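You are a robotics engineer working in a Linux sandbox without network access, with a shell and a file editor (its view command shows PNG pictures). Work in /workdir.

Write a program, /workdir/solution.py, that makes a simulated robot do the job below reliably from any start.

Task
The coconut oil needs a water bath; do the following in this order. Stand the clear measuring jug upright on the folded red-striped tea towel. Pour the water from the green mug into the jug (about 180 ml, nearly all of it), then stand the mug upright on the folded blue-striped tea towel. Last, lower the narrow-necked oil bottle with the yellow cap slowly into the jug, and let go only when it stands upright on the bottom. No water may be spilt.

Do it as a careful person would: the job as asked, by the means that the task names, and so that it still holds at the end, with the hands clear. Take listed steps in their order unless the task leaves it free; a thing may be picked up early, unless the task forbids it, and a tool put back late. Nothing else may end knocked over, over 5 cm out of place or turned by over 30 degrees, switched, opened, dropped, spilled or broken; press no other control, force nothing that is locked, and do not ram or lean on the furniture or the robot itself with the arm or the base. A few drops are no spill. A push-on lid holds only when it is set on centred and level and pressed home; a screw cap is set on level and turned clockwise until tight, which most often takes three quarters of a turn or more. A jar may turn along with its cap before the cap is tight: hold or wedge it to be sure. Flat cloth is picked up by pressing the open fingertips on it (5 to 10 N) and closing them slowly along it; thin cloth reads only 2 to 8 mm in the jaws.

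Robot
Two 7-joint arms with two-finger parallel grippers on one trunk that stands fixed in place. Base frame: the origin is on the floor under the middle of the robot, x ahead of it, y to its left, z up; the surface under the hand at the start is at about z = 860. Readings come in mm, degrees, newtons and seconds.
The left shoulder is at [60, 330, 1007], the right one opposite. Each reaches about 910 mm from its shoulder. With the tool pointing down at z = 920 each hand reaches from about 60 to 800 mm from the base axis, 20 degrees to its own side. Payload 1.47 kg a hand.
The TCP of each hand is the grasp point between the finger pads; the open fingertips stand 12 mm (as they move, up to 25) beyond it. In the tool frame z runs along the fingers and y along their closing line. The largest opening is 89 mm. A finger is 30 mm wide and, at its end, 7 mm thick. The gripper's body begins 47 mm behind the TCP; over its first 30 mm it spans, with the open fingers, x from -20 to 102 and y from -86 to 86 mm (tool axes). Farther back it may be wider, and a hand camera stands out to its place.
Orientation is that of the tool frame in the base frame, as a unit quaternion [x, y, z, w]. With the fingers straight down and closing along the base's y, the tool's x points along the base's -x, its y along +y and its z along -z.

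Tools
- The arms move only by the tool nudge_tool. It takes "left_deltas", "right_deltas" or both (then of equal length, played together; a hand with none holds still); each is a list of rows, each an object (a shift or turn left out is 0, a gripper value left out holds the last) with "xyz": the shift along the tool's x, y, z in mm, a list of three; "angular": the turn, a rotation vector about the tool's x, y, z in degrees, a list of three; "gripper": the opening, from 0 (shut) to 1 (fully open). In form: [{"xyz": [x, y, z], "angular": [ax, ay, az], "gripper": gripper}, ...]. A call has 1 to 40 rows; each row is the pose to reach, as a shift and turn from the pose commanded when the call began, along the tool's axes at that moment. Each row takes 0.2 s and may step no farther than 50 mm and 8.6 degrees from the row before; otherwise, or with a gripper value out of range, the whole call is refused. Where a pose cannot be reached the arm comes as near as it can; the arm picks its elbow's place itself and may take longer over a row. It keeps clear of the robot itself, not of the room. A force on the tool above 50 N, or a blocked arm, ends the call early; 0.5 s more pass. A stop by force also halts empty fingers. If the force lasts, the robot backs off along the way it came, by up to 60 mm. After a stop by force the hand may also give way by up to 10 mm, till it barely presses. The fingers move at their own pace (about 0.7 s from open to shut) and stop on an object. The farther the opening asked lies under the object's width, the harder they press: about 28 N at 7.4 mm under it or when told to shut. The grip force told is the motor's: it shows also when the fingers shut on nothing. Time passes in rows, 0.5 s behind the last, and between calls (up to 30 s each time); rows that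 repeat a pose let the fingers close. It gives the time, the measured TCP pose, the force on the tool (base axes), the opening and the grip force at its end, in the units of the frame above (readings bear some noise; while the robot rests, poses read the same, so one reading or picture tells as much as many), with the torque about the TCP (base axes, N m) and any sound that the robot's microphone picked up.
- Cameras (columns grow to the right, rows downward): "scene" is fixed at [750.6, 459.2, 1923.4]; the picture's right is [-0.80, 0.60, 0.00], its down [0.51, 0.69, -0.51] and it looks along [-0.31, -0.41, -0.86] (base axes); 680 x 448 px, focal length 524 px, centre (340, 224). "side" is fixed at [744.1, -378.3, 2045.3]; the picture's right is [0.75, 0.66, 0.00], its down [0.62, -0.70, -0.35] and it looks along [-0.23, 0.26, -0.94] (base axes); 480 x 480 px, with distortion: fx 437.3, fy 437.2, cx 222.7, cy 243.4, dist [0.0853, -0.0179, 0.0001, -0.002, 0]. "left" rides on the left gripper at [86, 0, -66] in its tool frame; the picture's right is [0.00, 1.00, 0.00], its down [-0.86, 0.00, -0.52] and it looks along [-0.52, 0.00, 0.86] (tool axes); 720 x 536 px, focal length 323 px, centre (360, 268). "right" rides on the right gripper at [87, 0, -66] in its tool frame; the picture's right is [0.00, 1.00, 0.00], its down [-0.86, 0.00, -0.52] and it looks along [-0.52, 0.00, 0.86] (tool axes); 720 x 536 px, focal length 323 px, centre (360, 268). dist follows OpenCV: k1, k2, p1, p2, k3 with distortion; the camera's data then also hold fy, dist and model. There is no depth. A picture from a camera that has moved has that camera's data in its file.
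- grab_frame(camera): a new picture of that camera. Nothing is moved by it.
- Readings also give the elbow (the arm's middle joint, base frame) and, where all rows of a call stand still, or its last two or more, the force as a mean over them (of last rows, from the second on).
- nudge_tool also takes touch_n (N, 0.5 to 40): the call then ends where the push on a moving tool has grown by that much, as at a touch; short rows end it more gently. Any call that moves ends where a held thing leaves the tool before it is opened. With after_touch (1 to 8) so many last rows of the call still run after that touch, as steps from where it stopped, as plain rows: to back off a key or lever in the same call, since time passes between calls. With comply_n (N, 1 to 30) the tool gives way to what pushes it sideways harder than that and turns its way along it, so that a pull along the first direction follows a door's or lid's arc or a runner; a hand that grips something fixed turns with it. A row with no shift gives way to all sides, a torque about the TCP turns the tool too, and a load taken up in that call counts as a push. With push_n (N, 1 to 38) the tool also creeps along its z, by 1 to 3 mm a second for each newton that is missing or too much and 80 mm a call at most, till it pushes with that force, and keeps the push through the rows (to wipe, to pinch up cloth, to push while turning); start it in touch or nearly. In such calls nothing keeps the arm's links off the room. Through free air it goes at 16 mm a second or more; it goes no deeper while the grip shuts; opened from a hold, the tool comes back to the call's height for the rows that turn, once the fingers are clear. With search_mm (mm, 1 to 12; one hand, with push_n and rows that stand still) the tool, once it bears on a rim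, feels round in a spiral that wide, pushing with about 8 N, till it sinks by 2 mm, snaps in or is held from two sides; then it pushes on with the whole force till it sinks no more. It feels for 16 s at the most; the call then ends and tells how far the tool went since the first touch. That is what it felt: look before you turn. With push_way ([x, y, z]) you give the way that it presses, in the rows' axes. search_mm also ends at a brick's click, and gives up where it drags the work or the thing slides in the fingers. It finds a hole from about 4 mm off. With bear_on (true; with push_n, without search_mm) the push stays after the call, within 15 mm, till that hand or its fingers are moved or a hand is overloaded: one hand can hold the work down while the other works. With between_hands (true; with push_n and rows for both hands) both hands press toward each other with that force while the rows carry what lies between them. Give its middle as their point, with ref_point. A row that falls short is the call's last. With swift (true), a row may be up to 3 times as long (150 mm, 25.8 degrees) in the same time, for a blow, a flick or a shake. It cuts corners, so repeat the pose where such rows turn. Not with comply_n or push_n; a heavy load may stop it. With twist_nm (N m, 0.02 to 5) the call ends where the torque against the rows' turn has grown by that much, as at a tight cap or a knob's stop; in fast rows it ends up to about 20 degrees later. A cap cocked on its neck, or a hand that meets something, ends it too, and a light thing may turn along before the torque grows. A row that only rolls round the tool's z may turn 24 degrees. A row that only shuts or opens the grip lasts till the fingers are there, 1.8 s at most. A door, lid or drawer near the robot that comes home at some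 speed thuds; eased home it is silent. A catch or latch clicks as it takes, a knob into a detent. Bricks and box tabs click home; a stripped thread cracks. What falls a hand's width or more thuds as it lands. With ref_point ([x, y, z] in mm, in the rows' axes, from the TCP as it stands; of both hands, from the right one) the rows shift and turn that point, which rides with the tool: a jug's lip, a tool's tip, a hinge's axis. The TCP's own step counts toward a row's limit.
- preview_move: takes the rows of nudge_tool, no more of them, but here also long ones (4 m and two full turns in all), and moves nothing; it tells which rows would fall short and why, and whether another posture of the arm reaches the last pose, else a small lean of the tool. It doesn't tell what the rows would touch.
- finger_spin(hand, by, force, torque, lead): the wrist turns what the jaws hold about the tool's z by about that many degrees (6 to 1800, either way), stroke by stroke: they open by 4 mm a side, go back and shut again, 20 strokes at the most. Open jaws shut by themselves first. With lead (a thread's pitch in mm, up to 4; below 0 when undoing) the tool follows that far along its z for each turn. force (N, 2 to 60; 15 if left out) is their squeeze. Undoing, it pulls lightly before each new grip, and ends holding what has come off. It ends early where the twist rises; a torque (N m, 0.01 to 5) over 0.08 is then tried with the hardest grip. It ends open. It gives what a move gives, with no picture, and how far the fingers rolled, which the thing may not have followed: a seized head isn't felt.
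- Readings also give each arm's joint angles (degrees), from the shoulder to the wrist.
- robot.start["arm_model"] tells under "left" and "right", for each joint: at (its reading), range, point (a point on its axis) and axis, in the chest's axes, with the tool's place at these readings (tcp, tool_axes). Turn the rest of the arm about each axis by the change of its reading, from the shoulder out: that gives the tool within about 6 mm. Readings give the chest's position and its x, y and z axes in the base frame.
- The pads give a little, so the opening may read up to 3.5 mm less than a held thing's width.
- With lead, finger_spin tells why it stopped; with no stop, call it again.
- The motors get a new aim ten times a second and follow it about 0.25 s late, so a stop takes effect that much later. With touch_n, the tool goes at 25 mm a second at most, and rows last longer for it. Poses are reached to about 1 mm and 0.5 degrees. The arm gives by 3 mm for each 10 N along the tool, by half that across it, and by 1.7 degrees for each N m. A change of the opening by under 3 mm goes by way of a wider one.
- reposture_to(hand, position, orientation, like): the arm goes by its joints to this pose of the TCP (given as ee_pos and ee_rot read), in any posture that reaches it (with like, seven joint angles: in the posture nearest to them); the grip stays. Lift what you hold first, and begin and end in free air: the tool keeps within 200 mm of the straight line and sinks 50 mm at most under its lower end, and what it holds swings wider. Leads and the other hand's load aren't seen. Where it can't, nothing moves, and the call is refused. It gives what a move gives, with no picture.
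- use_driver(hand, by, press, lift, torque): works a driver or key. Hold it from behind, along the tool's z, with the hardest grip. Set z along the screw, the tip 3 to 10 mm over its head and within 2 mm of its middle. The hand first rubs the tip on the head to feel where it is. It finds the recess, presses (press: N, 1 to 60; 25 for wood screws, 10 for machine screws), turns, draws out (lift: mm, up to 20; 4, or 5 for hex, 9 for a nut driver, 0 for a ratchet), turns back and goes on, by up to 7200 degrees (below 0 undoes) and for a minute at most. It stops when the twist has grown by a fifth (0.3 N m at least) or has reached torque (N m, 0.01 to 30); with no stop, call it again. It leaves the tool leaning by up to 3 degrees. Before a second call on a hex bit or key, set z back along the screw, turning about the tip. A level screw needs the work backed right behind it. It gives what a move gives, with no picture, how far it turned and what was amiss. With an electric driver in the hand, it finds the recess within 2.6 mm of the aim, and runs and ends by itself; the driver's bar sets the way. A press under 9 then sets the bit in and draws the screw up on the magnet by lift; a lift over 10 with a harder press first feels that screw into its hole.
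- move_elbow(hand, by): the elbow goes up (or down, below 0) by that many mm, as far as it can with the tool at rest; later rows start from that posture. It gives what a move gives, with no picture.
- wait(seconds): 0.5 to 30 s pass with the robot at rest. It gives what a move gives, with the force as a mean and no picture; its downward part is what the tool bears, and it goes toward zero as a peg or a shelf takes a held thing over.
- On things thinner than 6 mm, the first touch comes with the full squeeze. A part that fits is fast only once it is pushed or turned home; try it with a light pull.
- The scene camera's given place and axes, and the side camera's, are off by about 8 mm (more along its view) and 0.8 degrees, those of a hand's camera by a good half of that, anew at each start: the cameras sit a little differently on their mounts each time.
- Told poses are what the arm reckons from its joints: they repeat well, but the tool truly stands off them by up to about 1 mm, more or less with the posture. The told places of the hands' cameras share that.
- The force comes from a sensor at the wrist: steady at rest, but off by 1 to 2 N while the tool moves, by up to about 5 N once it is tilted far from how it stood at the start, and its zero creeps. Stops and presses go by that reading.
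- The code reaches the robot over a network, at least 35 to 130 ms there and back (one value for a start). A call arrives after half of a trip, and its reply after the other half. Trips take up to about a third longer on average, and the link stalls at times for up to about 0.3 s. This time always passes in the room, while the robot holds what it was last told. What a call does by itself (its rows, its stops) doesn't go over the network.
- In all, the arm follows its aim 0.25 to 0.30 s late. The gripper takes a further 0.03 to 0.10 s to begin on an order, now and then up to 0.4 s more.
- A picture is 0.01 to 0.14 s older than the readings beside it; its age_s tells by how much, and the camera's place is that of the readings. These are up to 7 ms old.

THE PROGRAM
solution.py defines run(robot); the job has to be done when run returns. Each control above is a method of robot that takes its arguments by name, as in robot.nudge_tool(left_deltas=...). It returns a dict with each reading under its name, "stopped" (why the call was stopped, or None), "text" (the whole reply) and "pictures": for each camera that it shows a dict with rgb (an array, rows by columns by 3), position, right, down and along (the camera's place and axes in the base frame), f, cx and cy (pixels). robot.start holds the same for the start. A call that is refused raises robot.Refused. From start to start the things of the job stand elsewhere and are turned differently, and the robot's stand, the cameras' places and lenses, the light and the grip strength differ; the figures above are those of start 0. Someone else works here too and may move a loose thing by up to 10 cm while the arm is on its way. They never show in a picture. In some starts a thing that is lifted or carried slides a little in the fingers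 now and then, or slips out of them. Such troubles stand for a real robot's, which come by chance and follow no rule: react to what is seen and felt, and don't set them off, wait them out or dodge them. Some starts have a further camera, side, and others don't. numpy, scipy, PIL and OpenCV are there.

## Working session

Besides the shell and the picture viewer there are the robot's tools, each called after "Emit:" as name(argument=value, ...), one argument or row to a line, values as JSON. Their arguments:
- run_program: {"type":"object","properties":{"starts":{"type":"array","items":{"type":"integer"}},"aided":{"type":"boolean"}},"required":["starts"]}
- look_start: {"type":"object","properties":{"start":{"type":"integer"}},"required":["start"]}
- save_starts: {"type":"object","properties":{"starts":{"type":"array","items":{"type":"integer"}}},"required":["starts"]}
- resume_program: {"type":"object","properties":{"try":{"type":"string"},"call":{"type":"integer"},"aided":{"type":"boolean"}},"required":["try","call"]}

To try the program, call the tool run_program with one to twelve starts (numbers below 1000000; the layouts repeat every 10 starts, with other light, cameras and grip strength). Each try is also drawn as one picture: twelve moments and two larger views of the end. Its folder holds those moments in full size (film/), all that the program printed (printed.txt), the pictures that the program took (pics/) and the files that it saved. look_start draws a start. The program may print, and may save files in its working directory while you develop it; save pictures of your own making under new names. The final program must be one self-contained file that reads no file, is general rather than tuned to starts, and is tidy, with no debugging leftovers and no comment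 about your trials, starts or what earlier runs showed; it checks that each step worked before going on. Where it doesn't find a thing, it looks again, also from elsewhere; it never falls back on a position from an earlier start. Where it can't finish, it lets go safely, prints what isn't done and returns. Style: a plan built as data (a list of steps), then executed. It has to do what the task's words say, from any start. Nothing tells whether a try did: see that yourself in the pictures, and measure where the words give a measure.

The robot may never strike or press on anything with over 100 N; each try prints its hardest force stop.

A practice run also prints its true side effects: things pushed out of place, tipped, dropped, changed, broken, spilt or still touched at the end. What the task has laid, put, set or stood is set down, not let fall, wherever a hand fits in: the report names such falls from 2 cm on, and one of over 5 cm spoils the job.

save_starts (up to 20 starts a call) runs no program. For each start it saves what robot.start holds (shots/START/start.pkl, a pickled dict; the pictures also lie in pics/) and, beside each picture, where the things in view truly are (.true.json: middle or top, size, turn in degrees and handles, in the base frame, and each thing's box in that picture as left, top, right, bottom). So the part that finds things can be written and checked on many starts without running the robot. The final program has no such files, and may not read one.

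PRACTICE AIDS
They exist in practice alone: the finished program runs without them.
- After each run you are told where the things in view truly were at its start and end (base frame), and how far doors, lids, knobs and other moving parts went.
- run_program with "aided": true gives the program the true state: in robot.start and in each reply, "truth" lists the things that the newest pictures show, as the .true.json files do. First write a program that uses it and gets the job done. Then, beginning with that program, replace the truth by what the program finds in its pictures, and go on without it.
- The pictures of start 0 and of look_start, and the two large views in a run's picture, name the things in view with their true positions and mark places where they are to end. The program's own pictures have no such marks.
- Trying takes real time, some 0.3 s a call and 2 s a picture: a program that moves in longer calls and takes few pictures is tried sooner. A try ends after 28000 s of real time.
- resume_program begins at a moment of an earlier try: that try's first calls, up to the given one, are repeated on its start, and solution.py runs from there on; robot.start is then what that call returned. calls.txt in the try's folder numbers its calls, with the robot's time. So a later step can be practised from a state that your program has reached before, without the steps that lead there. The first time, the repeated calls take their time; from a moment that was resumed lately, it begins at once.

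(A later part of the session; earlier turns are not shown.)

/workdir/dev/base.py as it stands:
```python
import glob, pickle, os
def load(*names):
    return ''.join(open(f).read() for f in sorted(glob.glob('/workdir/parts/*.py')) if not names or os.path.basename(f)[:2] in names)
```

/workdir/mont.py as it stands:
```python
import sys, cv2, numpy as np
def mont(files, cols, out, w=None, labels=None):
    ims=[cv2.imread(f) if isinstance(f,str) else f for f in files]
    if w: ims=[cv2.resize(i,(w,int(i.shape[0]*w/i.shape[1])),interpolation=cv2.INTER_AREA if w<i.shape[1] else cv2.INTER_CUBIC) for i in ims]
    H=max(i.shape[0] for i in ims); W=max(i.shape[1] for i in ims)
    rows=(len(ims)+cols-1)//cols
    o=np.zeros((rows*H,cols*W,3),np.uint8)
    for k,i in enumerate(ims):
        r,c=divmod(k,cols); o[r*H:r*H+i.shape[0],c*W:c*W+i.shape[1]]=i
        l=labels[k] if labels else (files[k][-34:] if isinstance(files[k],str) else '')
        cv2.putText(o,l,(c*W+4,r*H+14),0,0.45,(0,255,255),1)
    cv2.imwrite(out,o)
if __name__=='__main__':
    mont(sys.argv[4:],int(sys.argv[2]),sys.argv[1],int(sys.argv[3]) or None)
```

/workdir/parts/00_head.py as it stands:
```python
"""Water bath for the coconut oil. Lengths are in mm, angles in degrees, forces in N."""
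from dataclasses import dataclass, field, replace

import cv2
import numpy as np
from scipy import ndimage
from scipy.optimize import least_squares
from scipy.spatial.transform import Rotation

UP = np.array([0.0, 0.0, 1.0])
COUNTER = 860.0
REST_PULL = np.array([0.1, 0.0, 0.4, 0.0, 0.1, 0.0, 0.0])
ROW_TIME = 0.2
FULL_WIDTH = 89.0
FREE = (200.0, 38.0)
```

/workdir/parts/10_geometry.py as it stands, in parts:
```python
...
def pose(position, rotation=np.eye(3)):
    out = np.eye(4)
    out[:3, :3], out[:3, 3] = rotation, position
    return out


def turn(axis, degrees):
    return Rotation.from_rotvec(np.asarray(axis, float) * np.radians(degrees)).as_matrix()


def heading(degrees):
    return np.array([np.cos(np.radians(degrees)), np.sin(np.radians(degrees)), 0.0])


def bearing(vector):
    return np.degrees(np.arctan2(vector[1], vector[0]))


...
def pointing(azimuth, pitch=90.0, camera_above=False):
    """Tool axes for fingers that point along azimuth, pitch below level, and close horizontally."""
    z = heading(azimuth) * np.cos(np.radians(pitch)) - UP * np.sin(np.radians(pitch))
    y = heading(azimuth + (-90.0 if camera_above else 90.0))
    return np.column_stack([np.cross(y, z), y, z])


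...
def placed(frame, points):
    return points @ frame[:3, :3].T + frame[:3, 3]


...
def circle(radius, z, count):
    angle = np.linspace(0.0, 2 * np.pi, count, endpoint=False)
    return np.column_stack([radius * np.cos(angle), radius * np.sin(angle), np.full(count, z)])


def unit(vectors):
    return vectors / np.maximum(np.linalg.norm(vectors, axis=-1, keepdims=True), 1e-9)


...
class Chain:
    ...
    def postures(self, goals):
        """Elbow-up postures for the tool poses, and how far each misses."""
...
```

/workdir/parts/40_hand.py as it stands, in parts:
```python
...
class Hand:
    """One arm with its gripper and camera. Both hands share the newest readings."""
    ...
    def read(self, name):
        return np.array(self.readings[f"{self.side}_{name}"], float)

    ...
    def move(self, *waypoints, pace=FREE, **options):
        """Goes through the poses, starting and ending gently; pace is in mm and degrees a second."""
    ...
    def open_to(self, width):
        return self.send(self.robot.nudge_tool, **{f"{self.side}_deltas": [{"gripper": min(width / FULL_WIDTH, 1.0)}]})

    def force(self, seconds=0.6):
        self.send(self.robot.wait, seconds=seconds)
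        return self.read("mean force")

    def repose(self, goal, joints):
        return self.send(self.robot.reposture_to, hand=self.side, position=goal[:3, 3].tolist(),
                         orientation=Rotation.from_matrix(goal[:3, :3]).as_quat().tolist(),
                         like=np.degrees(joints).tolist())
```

```bash
cd /workdir; cat > parts/20_camera.py <<'E'


# ---------------------------------------------------------------- pictures

class View:
    """A picture with its camera; mount is that camera's error: shift (mm) and turn (degrees) in its own axes."""

    def __init__(self, picture, mount=None, on_hand=True):
        self.picture, self.rgb, self.on_hand = picture, np.ascontiguousarray(picture["rgb"]), on_hand
        self.focal = np.array([picture["f"], picture.get("fy", picture["f"])])
        self.centre = np.array([picture["cx"], picture["cy"]]) - 0.5
        self.dist = np.array(picture.get("dist", np.zeros(5)), float)
        self.size = np.array(self.rgb.shape[1::-1])
        self.remount(np.zeros(6) if mount is None else mount)

    def remount(self, mount):
        told = np.column_stack([self.picture[name] for name in ("right", "down", "along")])
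        self.origin = self.picture["position"] + told @ mount[:3]
        self.axes = told @ Rotation.from_rotvec(mount[3:], degrees=True).as_matrix()

    def project(self, points):
        """Pixels of the points, and whether each is in the picture."""
        local = (points - self.origin) @ self.axes
        flat = np.clip(local[..., :2] / np.maximum(local[..., 2:], 1.0), -1.5, 1.5)
        if self.dist.any():
            square = (flat ** 2).sum(-1, keepdims=True)
            flat = flat * (1 + self.dist[0] * square + self.dist[1] * square ** 2)
        pixels = flat * self.focal + self.centre
        return pixels, (local[..., 2] > 10) & ((pixels >= 1) & (pixels <= self.size - 2)).all(-1)

    def rays(self, pixels):
        flat = (np.asarray(pixels, float) - self.centre) / self.focal
        return unit(np.concatenate([flat, np.ones_like(flat[..., :1])], -1) @ self.axes.T)

    def on_level(self, pixels, z):
        rays = self.rays(pixels)
        return self.origin + rays * (z - self.origin[2]) / np.minimum(rays[..., 2:], -1e-3)

    @cached_property
    def free(self):
        """Pixels that the hand's own open fingers cannot cover."""
        mask = np.ones(self.rgb.shape[:2], np.uint8)
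        if self.on_hand:
            outline = self.centre + self.focal * np.array(FINGER_OUTLINE)
            for polygon in (outline, outline * [-1, 1] + [2 * self.centre[0], 0]):
                cv2.fillPoly(mask, [polygon.astype(np.int32)], 0)
        return mask

    @cached_property
    def features(self):
        grey = (255 * np.sqrt(cv2.cvtColor(self.rgb, cv2.COLOR_RGB2GRAY) / 255)).astype(np.uint8)
        sift = cv2.SIFT_create(2500, contrastThreshold=0.015, enable_precise_upscale=True)
        keys, descriptors = sift.detectAndCompute(grey, self.free)
        return np.array([key.pt for key in keys]), descriptors


def calibrate(views):
    """The mount error of a hand's camera: the one with which rays to matching features meet."""
    pairs = []
    for a, b in combinations(views, 2):
        found = cv2.BFMatcher().knnMatch(a.features[1], b.features[1], k=2)
        good = np.array([(m.queryIdx, m.trainIdx) for m, n in found if m.distance < 0.72 * n.distance])
        if len(good) > 10 and np.linalg.norm(a.origin - b.origin) > 40:
            pairs.append((a, b, a.features[0][good[:, 0]], b.features[0][good[:, 1]]))

    def misses(mount):
        for view in views:
            view.remount(mount)
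        out = []
        for a, b, in_a, in_b in pairs:
            base, ray_a, ray_b = unit(b.origin - a.origin), a.rays(in_a), b.rays(in_b)
            across_a, across_b = np.cross(base, ray_a), np.cross(base, ray_b)
            spread = np.sqrt((across_a ** 2).sum(1) + (across_b ** 2).sum(1))
            out.append(a.focal[0] * (across_a * ray_b).sum(1) / spread)
        return np.concatenate(out + [0.3 * mount / MOUNT_SPREAD])

    mount = np.zeros(6)
    for scale in (4.0, 1.5, 0.5):
        mount = least_squares(misses, mount, loss="cauchy", f_scale=scale, diff_step=None).x
    return mount, int((np.abs(misses(mount)) < 1.0).sum())
E
cat >> parts/00_head.py <<'E'
MOUNT_SPREAD = np.array([5.0, 5.0, 5.0, 0.5, 0.5, 0.5])
FINGER_OUTLINE = [(0.0, 0.84), (0.0, 0.73), (0.42, 0.73), (0.28, 0.40), (0.36, 0.12), (0.54, 0.12), (0.80, 0.45),
                  (1.12, 0.66), (1.12, 0.84)]
E
sed -i 's/^import cv2$/from functools import cached_property\nfrom itertools import combinations\n\nimport cv2/' parts/00_head.py
cat > /tmp/t.py <<'E'
import sys; sys.path.insert(0,'dev')
from base import *
exec(load('00','10','20'))
import time
np.set_printoptions(precision=2,suppress=True,linewidth=150)
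for run in ('004_start2','004_start1','004_start4'):
    S=pickle.load(open(f'runs/{run}/shots.pkl','rb'))
    M={}
    for h in('left','right'):
        P=[s for s in S if s['cam']==h and s['tag']=='cal']
        t=time.time(); m,n=calibrate([View(p) for p in P]); print(run,h,m,n,round(time.time()-t,1)); M[h]=m
        for sub in ([0,1,2,3,4],[1,2,3,5],[2,4,5,6]):
            m2,n=calibrate([View(P[i]) for i in sub]); print('    ',sub,m2-m,n)
        m2,n=calibrate([View(s) for s in S if s['cam']==h and s['tag']!='cal']); print('     others',m2-m,n)
    pickle.dump(M,open(f'runs/{run}/mount.pkl','wb'))
E
python3 /tmp/t.py
```

```text
004_start2 left [-0.18 -1.59 -9.7   0.27 -0.37 -0.01] 926 1.1
     [0, 1, 2, 3, 4] [-0.    0.11 -0.18  0.   -0.    0.02] 345
     [1, 2, 3, 5] [-0.52 -0.52 -0.06 -0.08 -0.    0.04] 299
     [2, 4, 5, 6] [ 0.37 -0.71  0.97 -0.02 -0.01 -0.  ] 261
     others [ 23.16 -12.57  22.06   0.22  -5.47   8.65] 31
004_start2 right [ 1.45 -3.89  4.08  0.48 -0.32  0.18] 564 0.8
     [0, 1, 2, 3, 4] [-5.86 25.41 12.05  3.86  1.14 -1.02] 193
     [1, 2, 3, 5] [-0.31  0.96 -0.14  0.11  0.07 -0.07] 161
     [2, 4, 5, 6] [-2.31 -0.07  0.11 -0.01  0.3  -0.  ] 156
     others [ 6.6   0.8  -2.81 -0.12 -0.14  0.13] 399
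004_start1 left [ 2.2   3.69 -7.51  0.25  0.02  0.05] 892 0.8
     [0, 1, 2, 3, 4] [-0.53 -0.56 -0.02 -0.06  0.08 -0.05] 354
     [1, 2, 3, 5] [-0.98 -0.38  0.47 -0.09  0.12 -0.1 ] 268
     [2, 4, 5, 6] [-0.58  0.16  0.05 -0.01  0.05  0.02] 268
     others [-22.27   6.68 -22.69  -0.84   3.12  -0.36] 26
004_start1 right [-1.18 -2.7   6.37 -0.05 -0.24 -0.05] 858 1.0
     [0, 1, 2, 3, 4] [-0.09 -0.02  0.3   0.    0.01 -0.04] 382
     [1, 2, 3, 5] [-0.09 -0.19 -0.29 -0.03  0.03 -0.02] 200
     [2, 4, 5, 6] [ 0.61  0.76 -0.29  0.04 -0.06  0.09] 240
     others [-0.65  1.69 -5.16 -0.04  0.04 -0.02] 666
004_start4 left [-3.16  3.07  2.53  0.1  -0.2  -0.32] 866 1.0
     [0, 1, 2, 3, 4] [ 0.56 -0.08 -0.23 -0.03 -0.05 -0.02] 334
     [1, 2, 3, 5] [-0.77 -0.98  0.55 -0.11  0.09 -0.08] 246
     [2, 4, 5, 6] [ 0.33 -0.17  0.18 -0.01 -0.03  0.03] 274
     others [ 8.02 11.42  4.74  1.85 -0.32  0.1 ] 32
004_start4 right [ 3.    2.2   5.9  -0.26  0.54 -0.06] 528 1.1
     [0, 1, 2, 3, 4] [-0.37  0.2   0.71  0.05  0.04 -0.01] 225
     [1, 2, 3, 5] [ 0.63 -1.13 -0.04 -0.17 -0.1   0.25] 145
     [2, 4, 5, 6] [-0.61 -0.4   0.58  0.09  0.04  0.02] 165
     others [ 1.02  0.39  0.04  0.02 -0.05  0.08] 499
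```

```bash
cd /workdir; cat > /tmp/t.py <<'E'
import sys; sys.path.insert(0,'dev'); sys.path.insert(0,'.')
from base import *
from mont import mont
exec(load('00','10','20'))
S=pickle.load(open(f'runs/004_start2/shots.pkl','rb'))
ims=[]
for s in [s for s in S if s['cam']=='right' and s['tag']=='cal']+[s for s in S if s['tag'].startswith('bottle')][1::2]+[s for s in S if s['cam']=='left' and s['tag']=='cal'][2::2]:
    v=View(s); im=v.rgb[...,::-1].copy()
    cs,_=cv2.findContours(1-v.free,cv2.RETR_LIST,cv2.CHAIN_APPROX_SIMPLE); cv2.drawContours(im,cs,-1,(0,255,0),1); ims.append(im)
mont(ims,4,'viz/a.png',480)
E
python3 /tmp/t.py
```

```text
(no output)
```

View /workdir/viz/a.png

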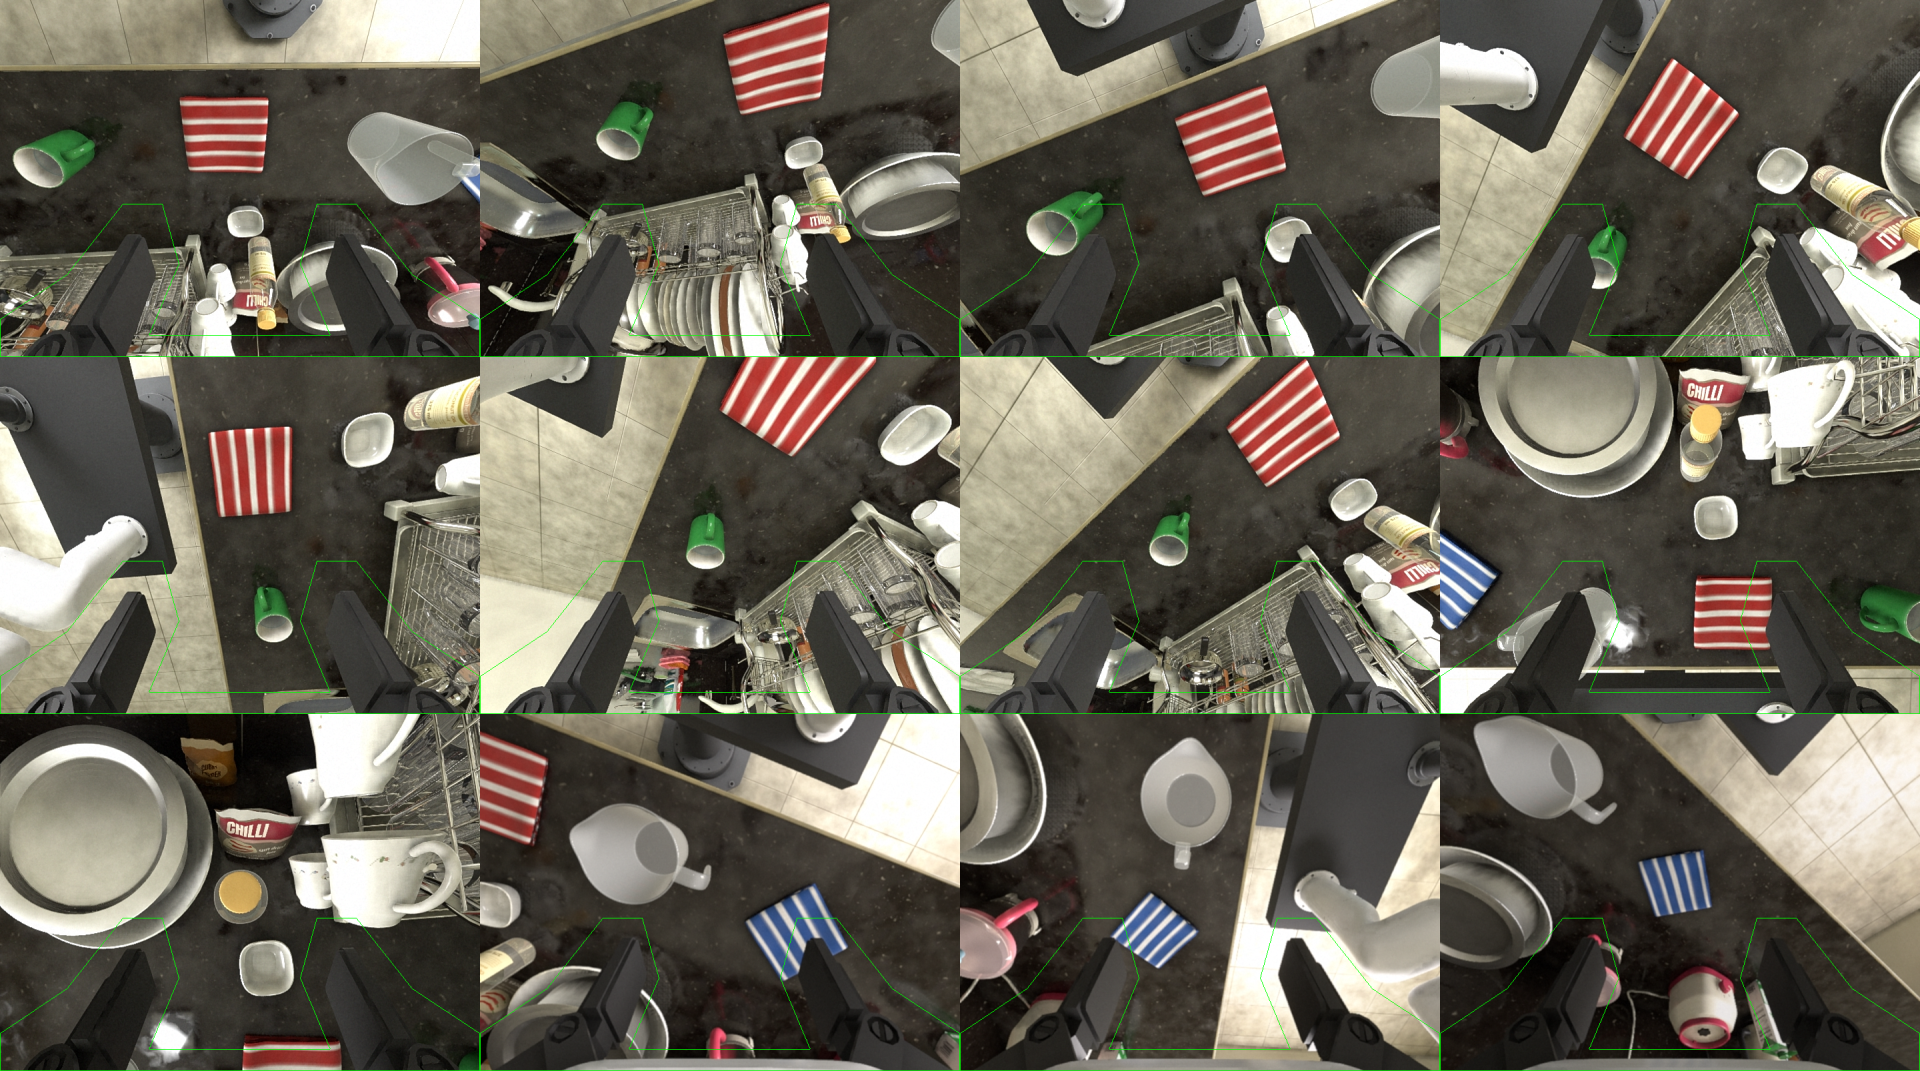

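```bash
cd /workdir; cat > dev/ov.py <<'E'
import sys; sys.path.insert(0,'/workdir/dev'); sys.path.insert(0,'/workdir')
from base import *
from mont import mont
exec(load('00','10','20'))
def truth(T):
    o={}
    for x in T:
        n=x['name']
        if n=='folded tea towel': n='red' if x['centre'][1]<150 else 'blue'
        if n=='measuring jug': o['jug']=pose(np.r_[x['centre'][:2],x['foot_top_z'][0]]-15*heading(x['yaw']),turn(UP,x['yaw']))
        elif n=='mug': o['mug']=pose(np.r_[x['centre'][:2],x['foot_top_z'][0]]-19*heading(x['yaw']),turn(UP,x['yaw']))
        elif n=='oil bottle': o['bottle']=pose(np.r_[x['centre'][:2],x['foot_top_z'][0]],turn(UP,x['yaw']))
        elif n in('red','blue'): o[n]=pose(np.r_[x['centre'][:2],860],turn(UP,x['yaw']))
    return o
def crop(v,curves,pad=25,size=480,cols=None):
    px=[v.project(np.asarray(c,float))[0] for c in curves]; a=np.vstack(px); c=(a.min(0)+a.max(0))/2; h=(a.max(0)-a.min(0)).max()/2+pad
    k=size/(2*h); M=np.array([[k,0,-k*(c[0]-h)],[0,k,-k*(c[1]-h)]])
    im=cv2.warpAffine(v.rgb[...,::-1].copy(),M,(size,size),flags=cv2.INTER_CUBIC)
    for i,p in enumerate(px):
        for q in p@M[:,:2].T+M[:,2]: cv2.circle(im,tuple(np.round(q*4).astype(int)),5,(cols[i] if cols else (255,0,255)),-1,cv2.LINE_AA,2)
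    return im
E
cat > /tmp/t.py <<'E'
exec(open('/workdir/dev/ov.py').read())
ims=[]
for run in ('004_start2','004_start4'):
    S=pickle.load(open(f'runs/{run}/shots.pkl','rb')); M=pickle.load(open(f'runs/{run}/mount.pkl','rb')); o=truth(S[0]['truth'])
    for s in S:
        v=View(s,M[s['cam']])
        if s['tag']=='jug' and (run[-1]=='2' or s['T'][2,3]<1100):
            H=np.array([(60,0,128),(75,0,128),(90,0,124),(98,0,112),(98,0,90),(97,0,65),(96,0,45)])
            ims.append(crop(v,[placed(o['jug'],c) for c in (circle(60,145,36),circle(45,0,36),H+[0,9,0],H-[0,9,0],np.array([[-71.5,0,145]]))]))
        if s['tag']=='mug' and (run[-1]=='2' or s['T'][2,3]<1100):
            H=np.array([(45,0,80),(60,0,78),(71,0,60),(66,0,38),(48,0,22)])
            ims.append(crop(v,[placed(o['mug'],c) for c in (circle(39,95,36),circle(39,0,36),H)]))
    s=[s for s in S if s['tag']=='cal' and s['cam']=='right'][0]
    ims.append(crop(View(s,M['right']),[placed(o['bottle'],c) for c in (circle(17.5,204,16),circle(17.5,185,16),circle(30,135,24),circle(30,0,24))]))
s=[s for s in S if s['tag']=='bottle2'][0]
ims.append(crop(View(s,M['right']),[placed(o['bottle'],c) for c in (circle(17.5,204,16),circle(30,135,24))]))
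ims.append(crop(View(S[1],M['right']),[placed(o['red'],np.array([[x,y,17] for x in(-79,0,79) for y in(-82,0,82)]))]))
mont(ims,4,'viz/a.png')
E
python3 /tmp/t.py
```

```text
(no output)
```

View /workdir/viz/a.png

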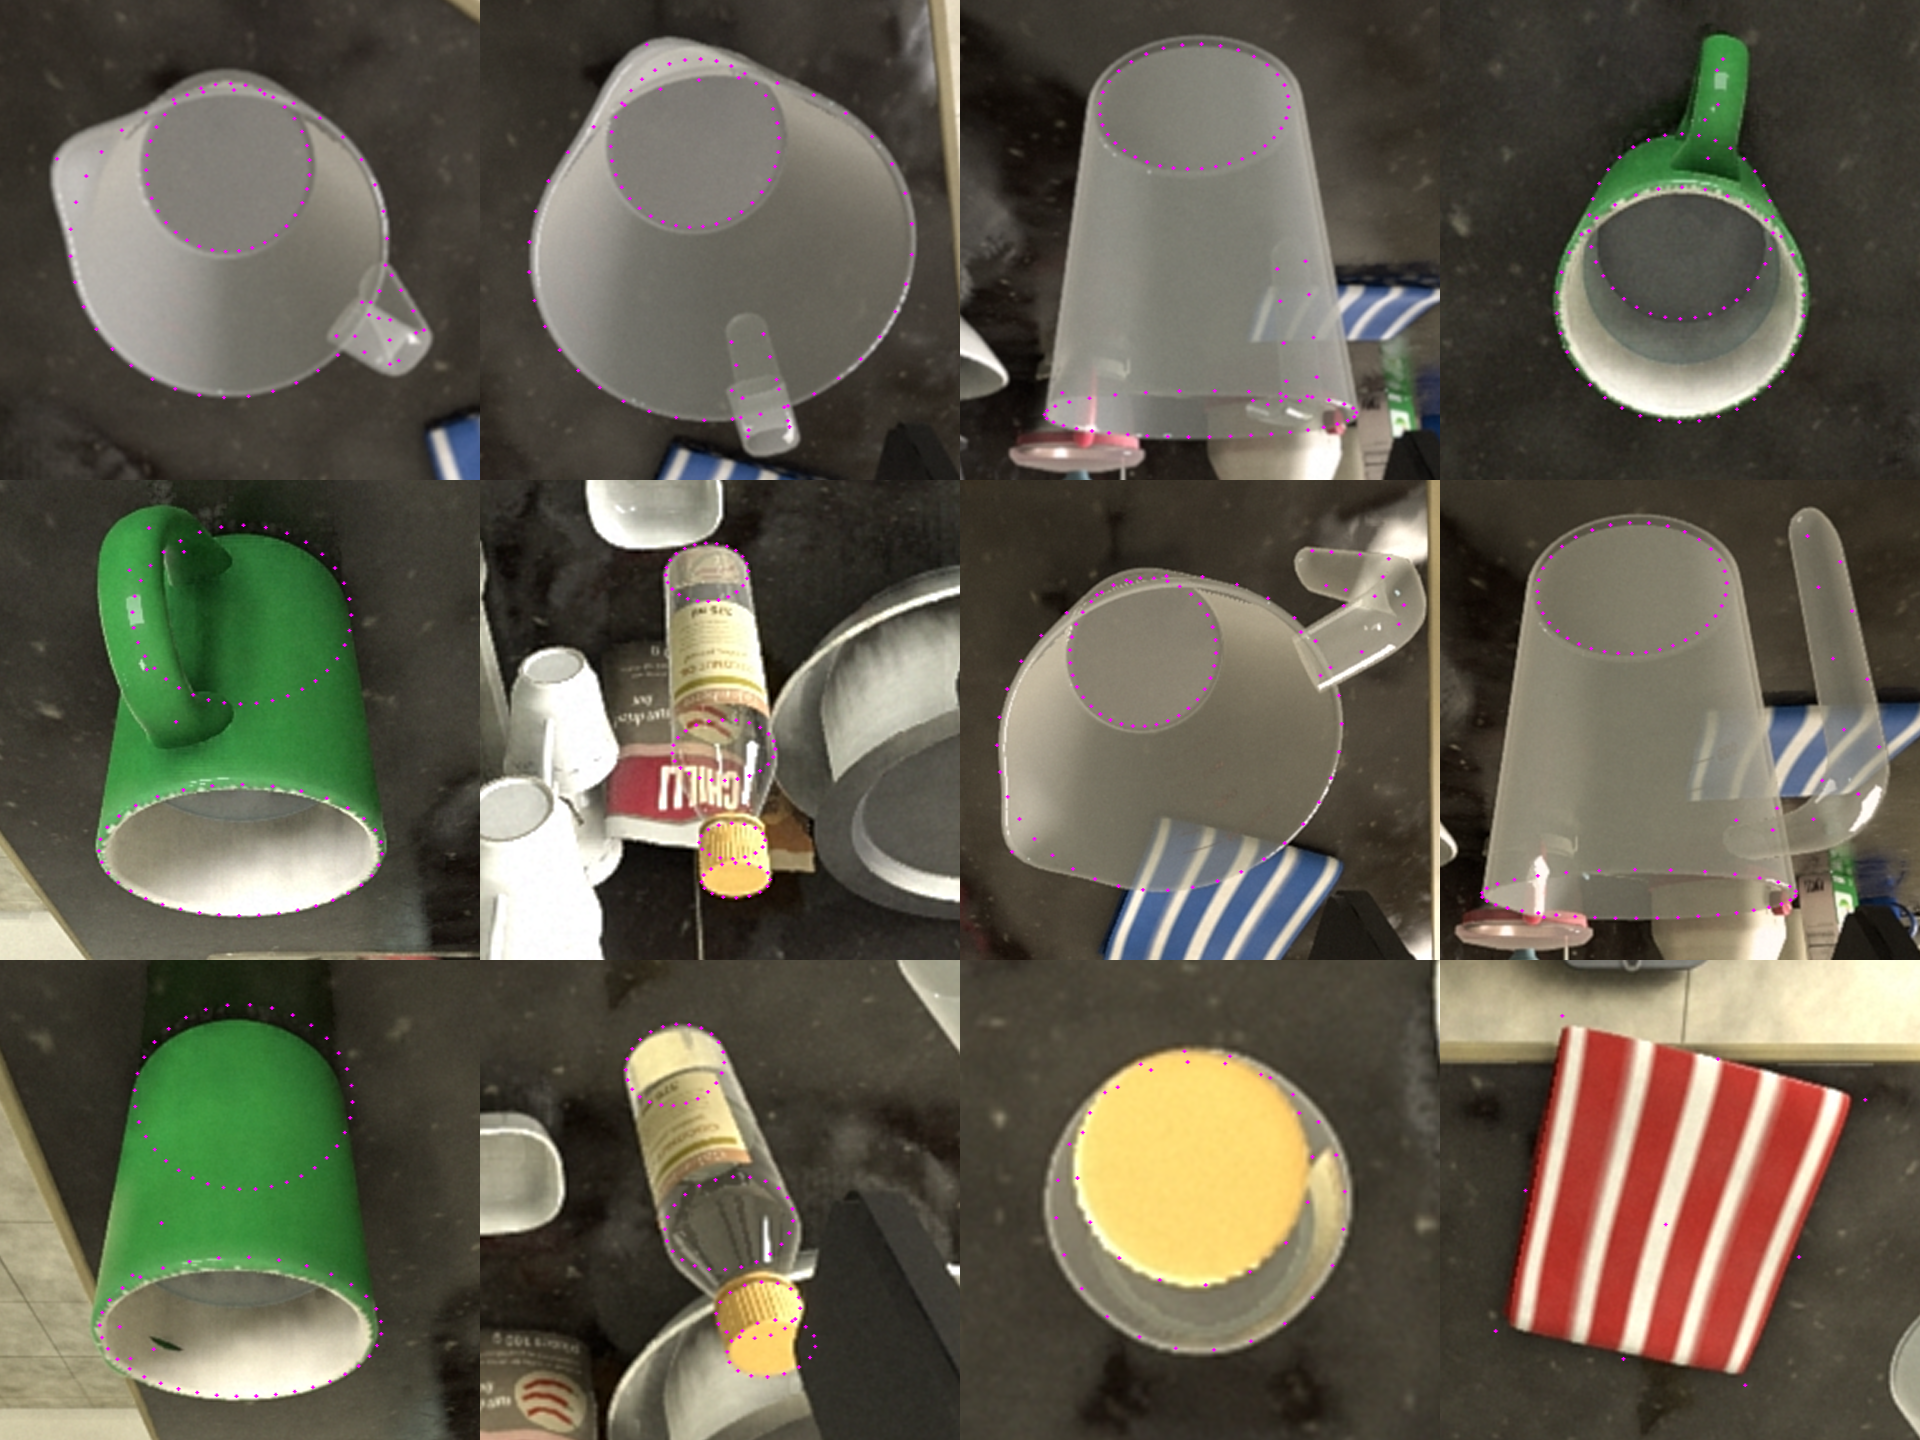

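```bash
cd /workdir; cat >> dev/ov.py <<'E'
def ortho(v,frame,u0,u1,w0,w1,k=3,off=0,grid=20):
    U,W=np.meshgrid(np.arange(u0,u1,1/k),np.arange(w1,w0,-1/k))
    px,_=v.project(placed(frame,np.stack([U,0*U+off,W],-1)))
    im=cv2.remap(v.rgb[...,::-1].copy(),px[...,0].astype('f4'),px[...,1].astype('f4'),cv2.INTER_CUBIC)
    for u in range(int(np.ceil(u0/grid))*grid,u1,grid):
        for w in range(int(np.ceil(w0/grid))*grid,w1,grid):
            cv2.circle(im,(int((u-u0)*k),int((w1-w)*k)),2,(0,255,255) if u and w else (0,0,255),-1)
    return im
E
cat > /tmp/t.py <<'E'
exec(open('/workdir/dev/ov.py').read())
C={'jug':[],'mug':[],'bottle':[]}
for run in ('004_start2','004_start4','004_start1'):
    S=pickle.load(open(f'runs/{run}/shots.pkl','rb')); M=pickle.load(open(f'runs/{run}/mount.pkl','rb')); o=truth(S[0]['truth'])
    for s in S:
        v=View(s,M[s['cam']])
        for n in C:
            f=o[n].copy()
            if n=='bottle': f[:3,:3]=turn(UP,bearing(v.origin-f[:3,3])+90)
            c=placed(f,np.array([[60,0,70.]] if n!='bottle' else [[0,0,180.]])); d=v.origin-c[0]
            if v.project(c)[1][0] and v.free[tuple(v.project(c)[0][0][::-1].astype(int))]: C[n].append((abs(unit(d)@f[:3,1])**2/np.linalg.norm(d),v,f))
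ims=[]
for n in C:
    for sc,v,f in sorted(C[n],key=lambda a:-a[0])[:(1 if n=='bottle' else 2)]:
        ims.append(ortho(v,f,-20,120,-10,160) if n!='bottle' else ortho(v,f,-70,70,50,220))
mont(ims,5,'viz/a.png')
E
python3 /tmp/t.py
```

```text
(no output)
```

View /workdir/viz/a.png

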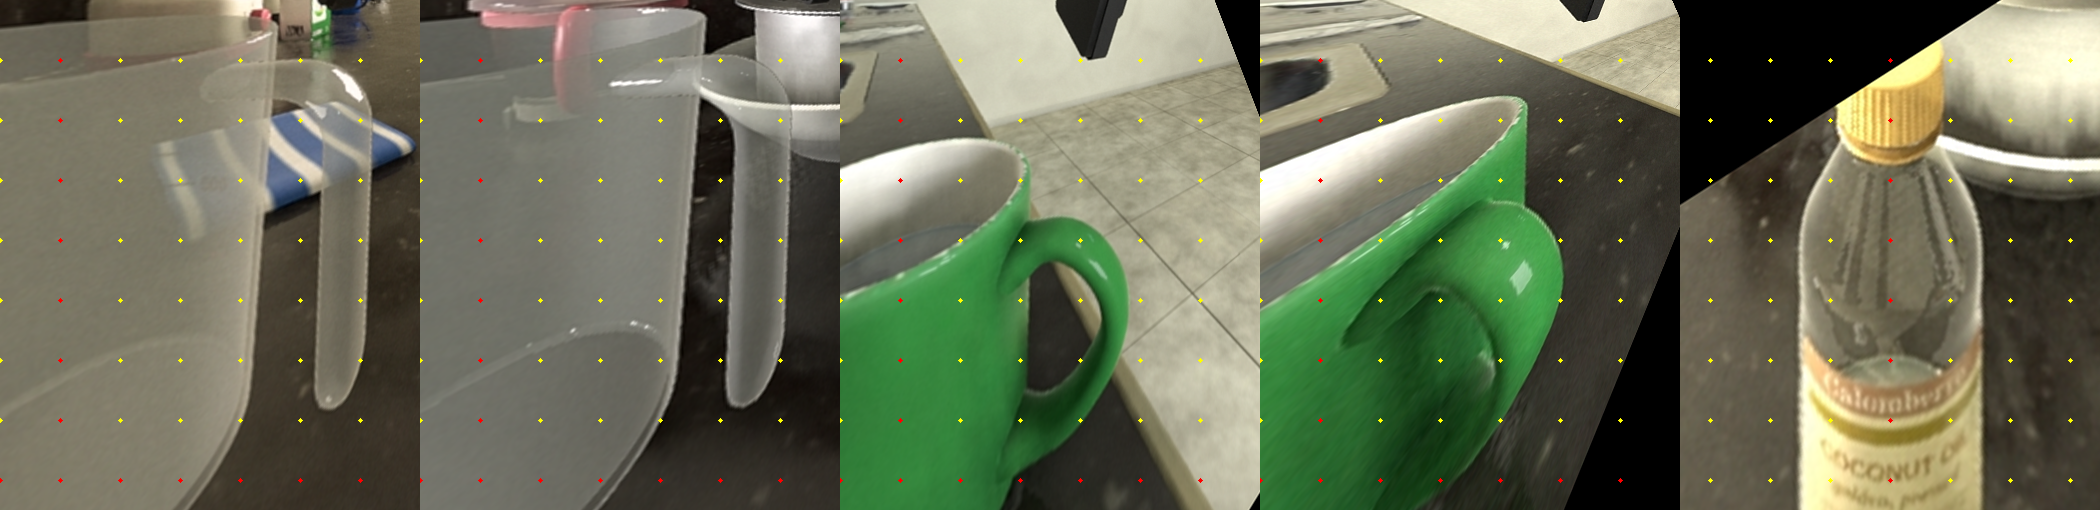

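```bash
cd /workdir; cat > /tmp/t.py <<'E'
exec(open('/workdir/dev/ov.py').read())
import time
ims=[]
for run,st in (('004_start2',2),('004_start1',1)):
    S=pickle.load(open(f'runs/{run}/shots.pkl','rb')); M=pickle.load(open(f'runs/{run}/mount.pkl','rb')); o=truth(S[0]['truth'])
    s0=pickle.load(open(f'shots/{st}/start.pkl','rb'))
    for tags,fixed in ((('cal',),0),(('cal','bottle'),1)):
        V=[View(s,M[s['cam']]) for s in S if s['tag'] in tags]+([View(s0['pictures']['scene'],on_hand=False)] if fixed else [])
        t=time.time()
        G=np.stack(np.meshgrid(np.arange(250,950,10),np.arange(-800,800,10),np.arange(880,1400,10),indexing='ij'),-1).astype('f4')
        seen=np.zeros(G.shape[:3],int); dark=seen.copy()
        for v in V:
            g=v.rgb.max(2); 
            px,ok=v.project(np.stack(np.meshgrid(np.arange(380,600,10),np.arange(-600,600,10),[860]),-1).reshape(-1,3)); p=px[ok].astype(int)
            lvl=np.percentile(g[p[:,1],p[:,0]],30)
            br=cv2.dilate((cv2.medianBlur(g,3)>lvl*1.5+25).astype('u1'),np.ones((7,7),'u1'))
            px,ok=v.project(G); p=np.clip(px.round().astype(int),0,v.size-1); ok&=v.free[p[...,1],p[...,0]]>0
            seen+=ok; dark+=ok&(br[p[...,1],p[...,0]]==0)
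        occ=(seen>=2)&(dark==0)
        lab,n=ndimage.label(occ); occ=np.isin(lab,np.unique(lab[:,:,0]))&occ
        print(time.time()-t)
        h=(occ*G[...,2]).max(2); im=cv2.applyColorMap(np.clip((h-860)/540*255,0,255).astype('u1'),cv2.COLORMAP_TURBO); im[h==0]=0
        im=cv2.resize(im,None,fx=6,fy=6,interpolation=0)
        for n,f in o.items(): cv2.circle(im,(int((f[1,3]+805)*.6),int((f[0,3]-245)*.6)),3,(255,255,255),-1)
        ims.append(im)
mont(ims,2,'viz/a.png')
E
python3 /tmp/t.py
```

```text
0.7504940032958984
0.8749279975891113
0.6975181102752686
0.8611507415771484
```

View /workdir/viz/a.png

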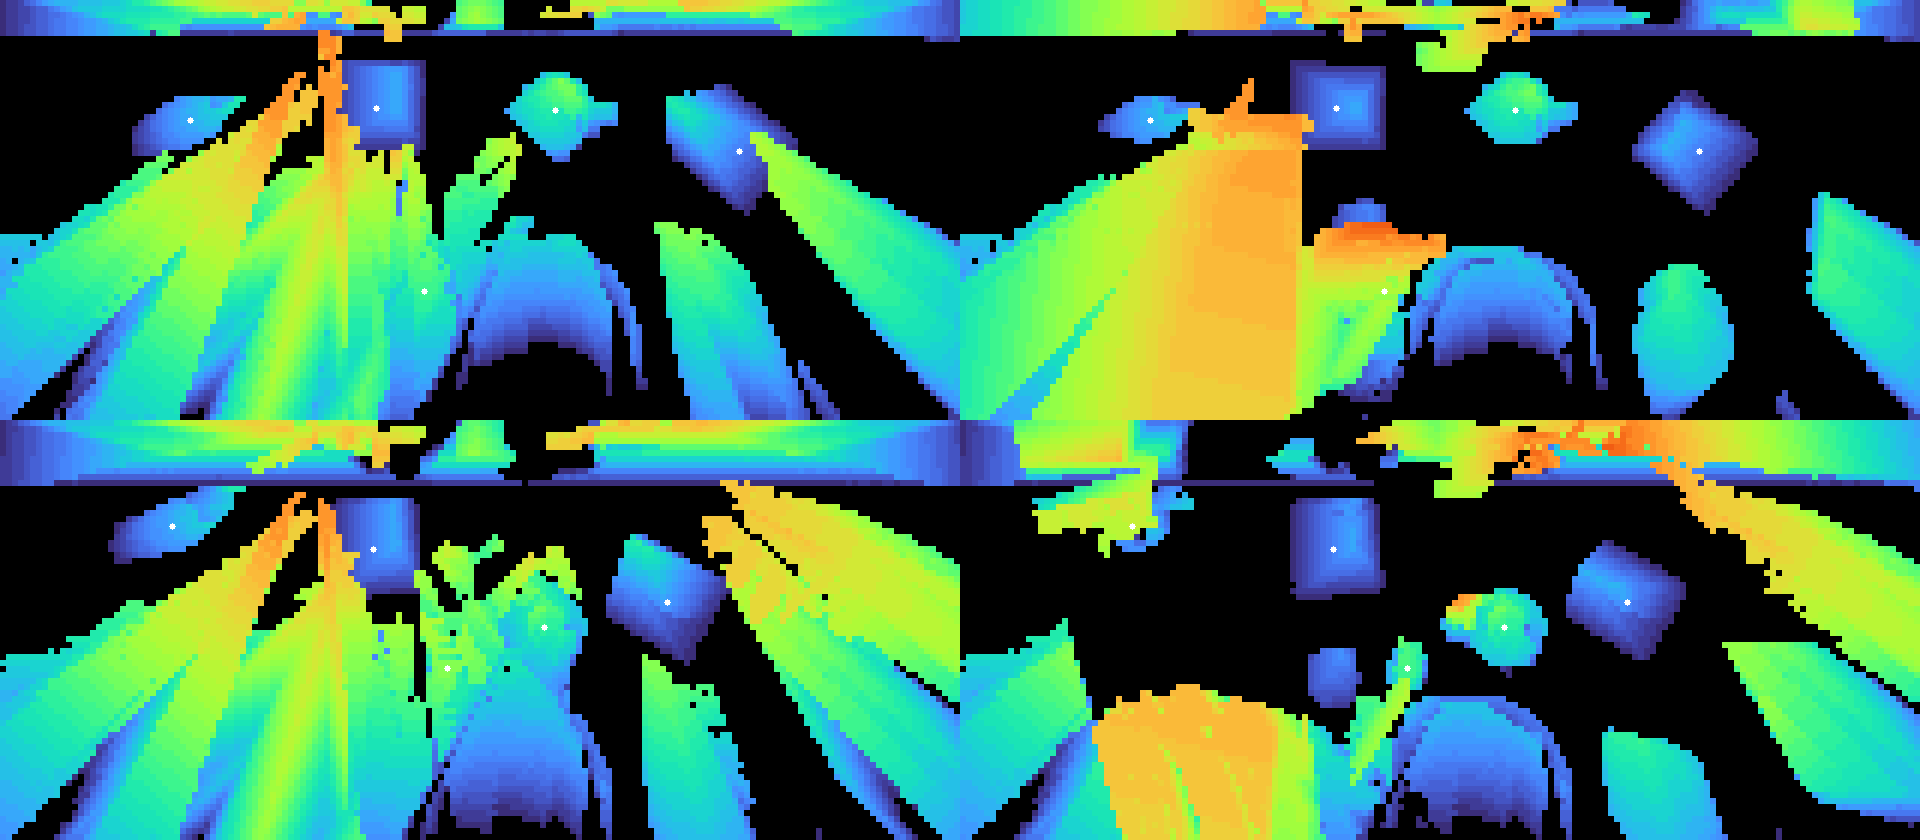

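```bash
cd /workdir; cat > /tmp/t.py <<'E'
exec(open('/workdir/dev/ov.py').read())
import time
def sweep(views, near=130., far=900., n=110):
    ref=views[1]; w,h=ref.size
    rays=ref.rays(np.stack(np.meshgrid(np.arange(w),np.arange(h)),-1)); rays/=(rays@ref.axes[:,2])[...,None]
    def tex(v):
        g=cv2.GaussianBlur(np.sqrt(cv2.cvtColor(v.rgb,cv2.COLOR_RGB2GRAY).astype('f4')),(0,0),0.8)
        g-=cv2.blur(g,(9,9)); return g, 
    T=[tex(v)[0] for v in views]
    corners=np.array([[0,0],[w-1,0],[w-1,h-1],[0,h-1]]); cr=rays[corners[:,1],corners[:,0]]
    D=1/np.linspace(1/far,1/near,n); sc=np.empty((n,h,w),'f4'); box=lambda a:cv2.blur(a,(9,9)); e0=box(T[1]**2)+0.01
    for i,d in enumerate(D):
        s=[]
        for k in (0,2):
            v=views[k]; loc=(ref.origin+cr*d-v.origin)@v.axes; px=loc[:,:2]/loc[:,2:]*v.focal+v.centre
            H=cv2.getPerspectiveTransform(px.astype('f4'),corners.astype('f4'))
            g=cv2.warpPerspective(T[k]*v.free,H,(w,h)); s.append(box(g*T[1])/np.sqrt(e0*(box(g*g)+0.01)))
        sc[i]=np.minimum(*s)
    b=sc.argmax(0); best=sc.max(0)
    rival=np.where(np.abs(np.arange(n)[:,None,None]-b)>4,sc,-1).max(0)
    ok=(best>0.65)&(best-rival>0.15)&(ref.free>0)
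    dd=np.where(ok,b,-1).astype(np.int16); cv2.filterSpeckles(dd,-1,40,1); ok=dd>=0
    return (ref.origin+rays*D[b][...,None]),ok
ims=[]
for run,st in (('004_start2',2),('004_start1',1)):
    S=pickle.load(open(f'runs/{run}/shots.pkl','rb')); M=pickle.load(open(f'runs/{run}/mount.pkl','rb')); o=truth(S[0]['truth'])
    V=[View(s,M[s['cam']]) for s in S if s['tag']=='bottle']
    t=time.time(); P,ok=sweep(V); print(time.time()-t,ok.sum())
    col=lambda z:cv2.applyColorMap(np.clip((z-860)/440*255,0,255).astype('u1'),cv2.COLORMAP_TURBO)
    im=V[1].rgb[...,::-1]//2; im[ok]=col(P[...,2])[ok]; ims.append(im)
    top=np.zeros((536,720)); p=P[ok]; p=p[p[:,2]>885]; p=p[np.argsort(p[:,2])]
    i=(900-p[:,0]).astype(int); j=(300-p[:,1]).astype(int); k=(i>=0)&(i<536)&(j>=0)&(j<720); top[i[k],j[k]]=p[k,2]; top=cv2.dilate(top,np.ones((3,3)))
    im=col(top); im[top==0]=0; b=o['bottle'][:3,3]
    for r in (18,50,100): cv2.circle(im,(int(300-b[1]),int(900-b[0])),r,(255,255,255),1)
    ims.append(im)
    if st==2:
        q=p-b*[1,1,0]; q=q[(np.hypot(q[:,0],q[:,1])>35)&(abs(q[:,0])<120)]
        for z in range(1040,1300,20):
            m=q[(q[:,2]>z)&(q[:,2]<=z+20)&(q[:,1]<0)]
            if len(m): print(z,len(m),m[np.argsort(-m[:,1])[min(5,len(m)-1)]].round())
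mont(ims,2,'viz/a.png')
E
python3 /tmp/t.py
```

```text
1.522303819656372 57814
1040 667 [  32.  -73. 1047.]
1060 767 [  40.  -76. 1072.]
1080 1529 [  35.  -81. 1091.]
1100 633 [  -7. -111. 1111.]
1120 678 [   3. -102. 1126.]
0.8813376426696777 68504
```

View /workdir/viz/a.png

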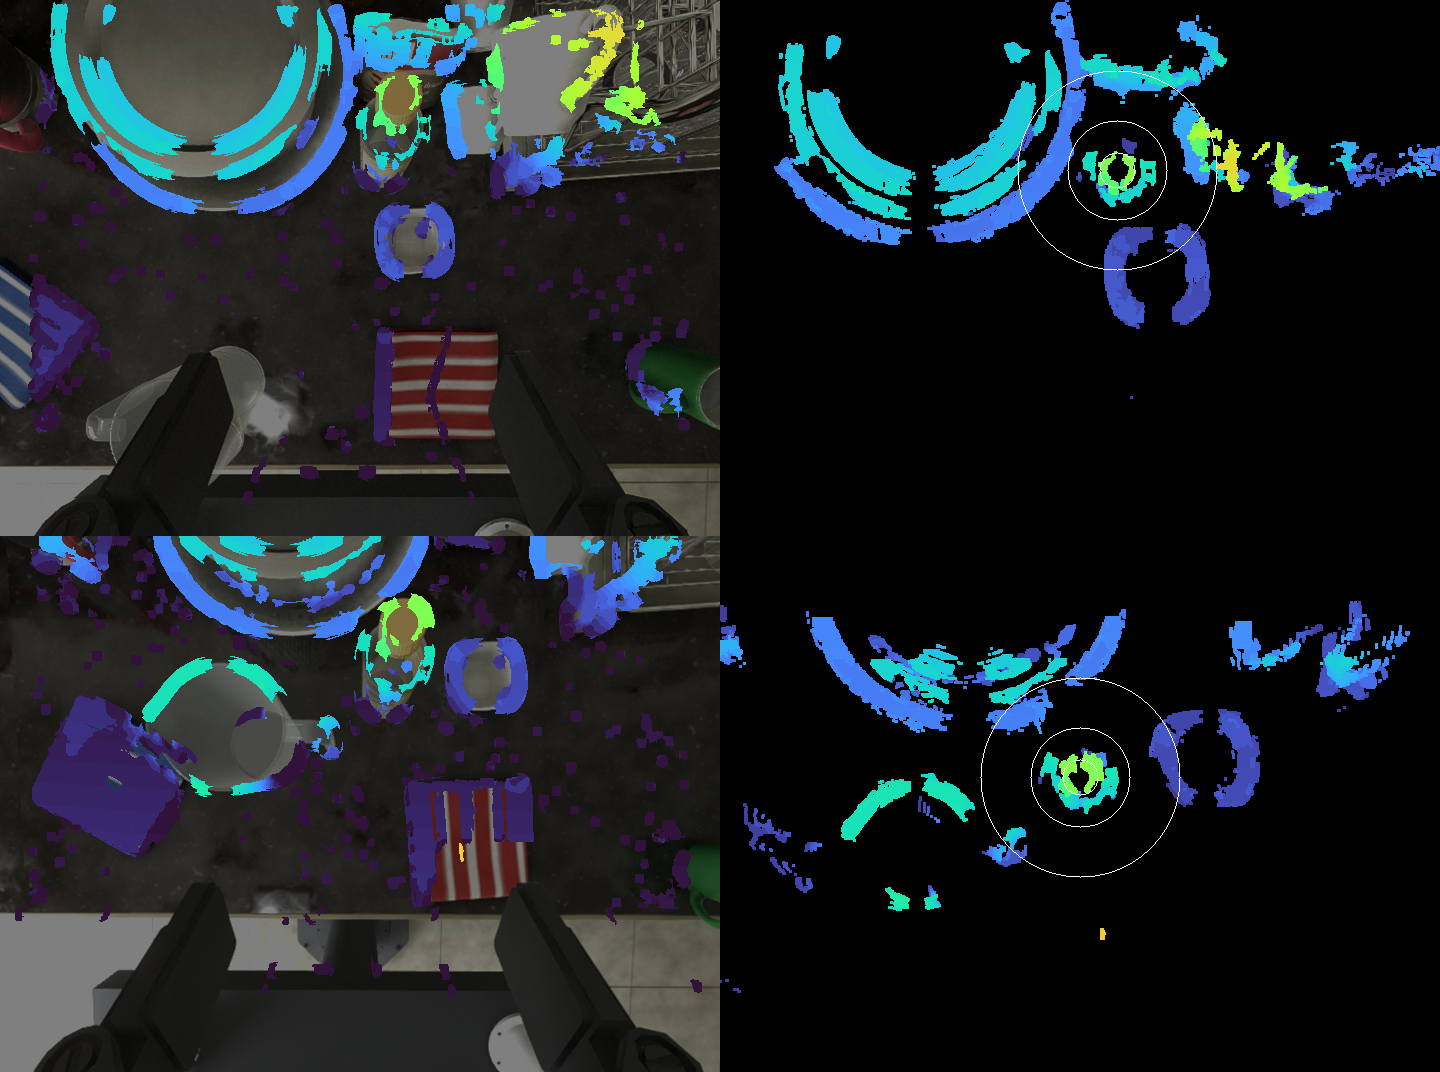

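```bash
cd /workdir; cat > solution.py <<'E'
import sys, pickle; sys.path.insert(0,'/workdir/dev')
from base import load
exec(load('00','10','40'))
def run(robot):
    rd=dict(robot.start); H={s:Hand(robot,s,rd) for s in('left','right')}
    S=[]
    def snap(h,tag):
        r=robot.grab_frame(camera=h.side); p=dict(r['pictures'][h.side]); p.update(tag=tag,cam=h.side,truth=r.get('truth'),T=h.pose,q=h.joints,all={k:(v.pose,v.joints,v.width) for k,v in H.items()}); S.append(p)
    def go(h,p,az,pi,tag,flip=True,rep=False):
        G=pose(p,pointing(az,pi,flip))
        if rep:
            q,_=h.chain.postures(G[None]); st=h.repose(G,q[0]); h.force()
        else: st=h.move(G)
        print(h.side,tag,st,np.round(gap(G,h.pose),1),np.degrees(h.joints).round(),rd['time_s'])
        if tag: snap(h,tag)
    for s in H:
        p=dict(robot.start['pictures'][s]); p.update(tag='start',cam=s,truth=robot.start['truth'],T=H[s].pose,q=H[s].joints,all={k:(v.pose,v.joints,v.width) for k,v in H.items()}); S.append(p)
    for h in H.values():
        go(h,(340,h.outward*330,1290),0,55,None,True,True)
    for h in H.values():
        g=h.outward
        for (x,y,z),az,pi,tag in [((400,330,1240),45,50,'cal'),((440,270,1270),0,15,'scan'),((440,220,1270),0,15,'scan'),((470,270,1305),0,15,'scan'),((400,200,1230),-50,55,'cal'),((440,230,1260),0,48,'scan'),((440,180,1260),0,48,'scan'),((395,230,1255),0,48,'scan')]:
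            go(h,(x,g*y,z),g*az,pi,tag)
        go(h,(330,g*380,1290),-g*25,45,'park')
    L,R=H['left'],H['right']
    if robot.start['truth'][0]['centre'][0]==429:
        go(R,(430,-130,1120),0,90,None,True)
        go(L,(430,110,1150),-90,0,'hand',True,True)
        R.open_to(40); snap(L,'hand')
        go(R,(430,-130,1120),-90,90,None,True); snap(L,'hand'); snap(R,'own')
        R.open_to(89); snap(L,'hand'); snap(R,'own')
    pickle.dump(S,open('shots.pkl','wb'))
E
```

```text
(no output)
```

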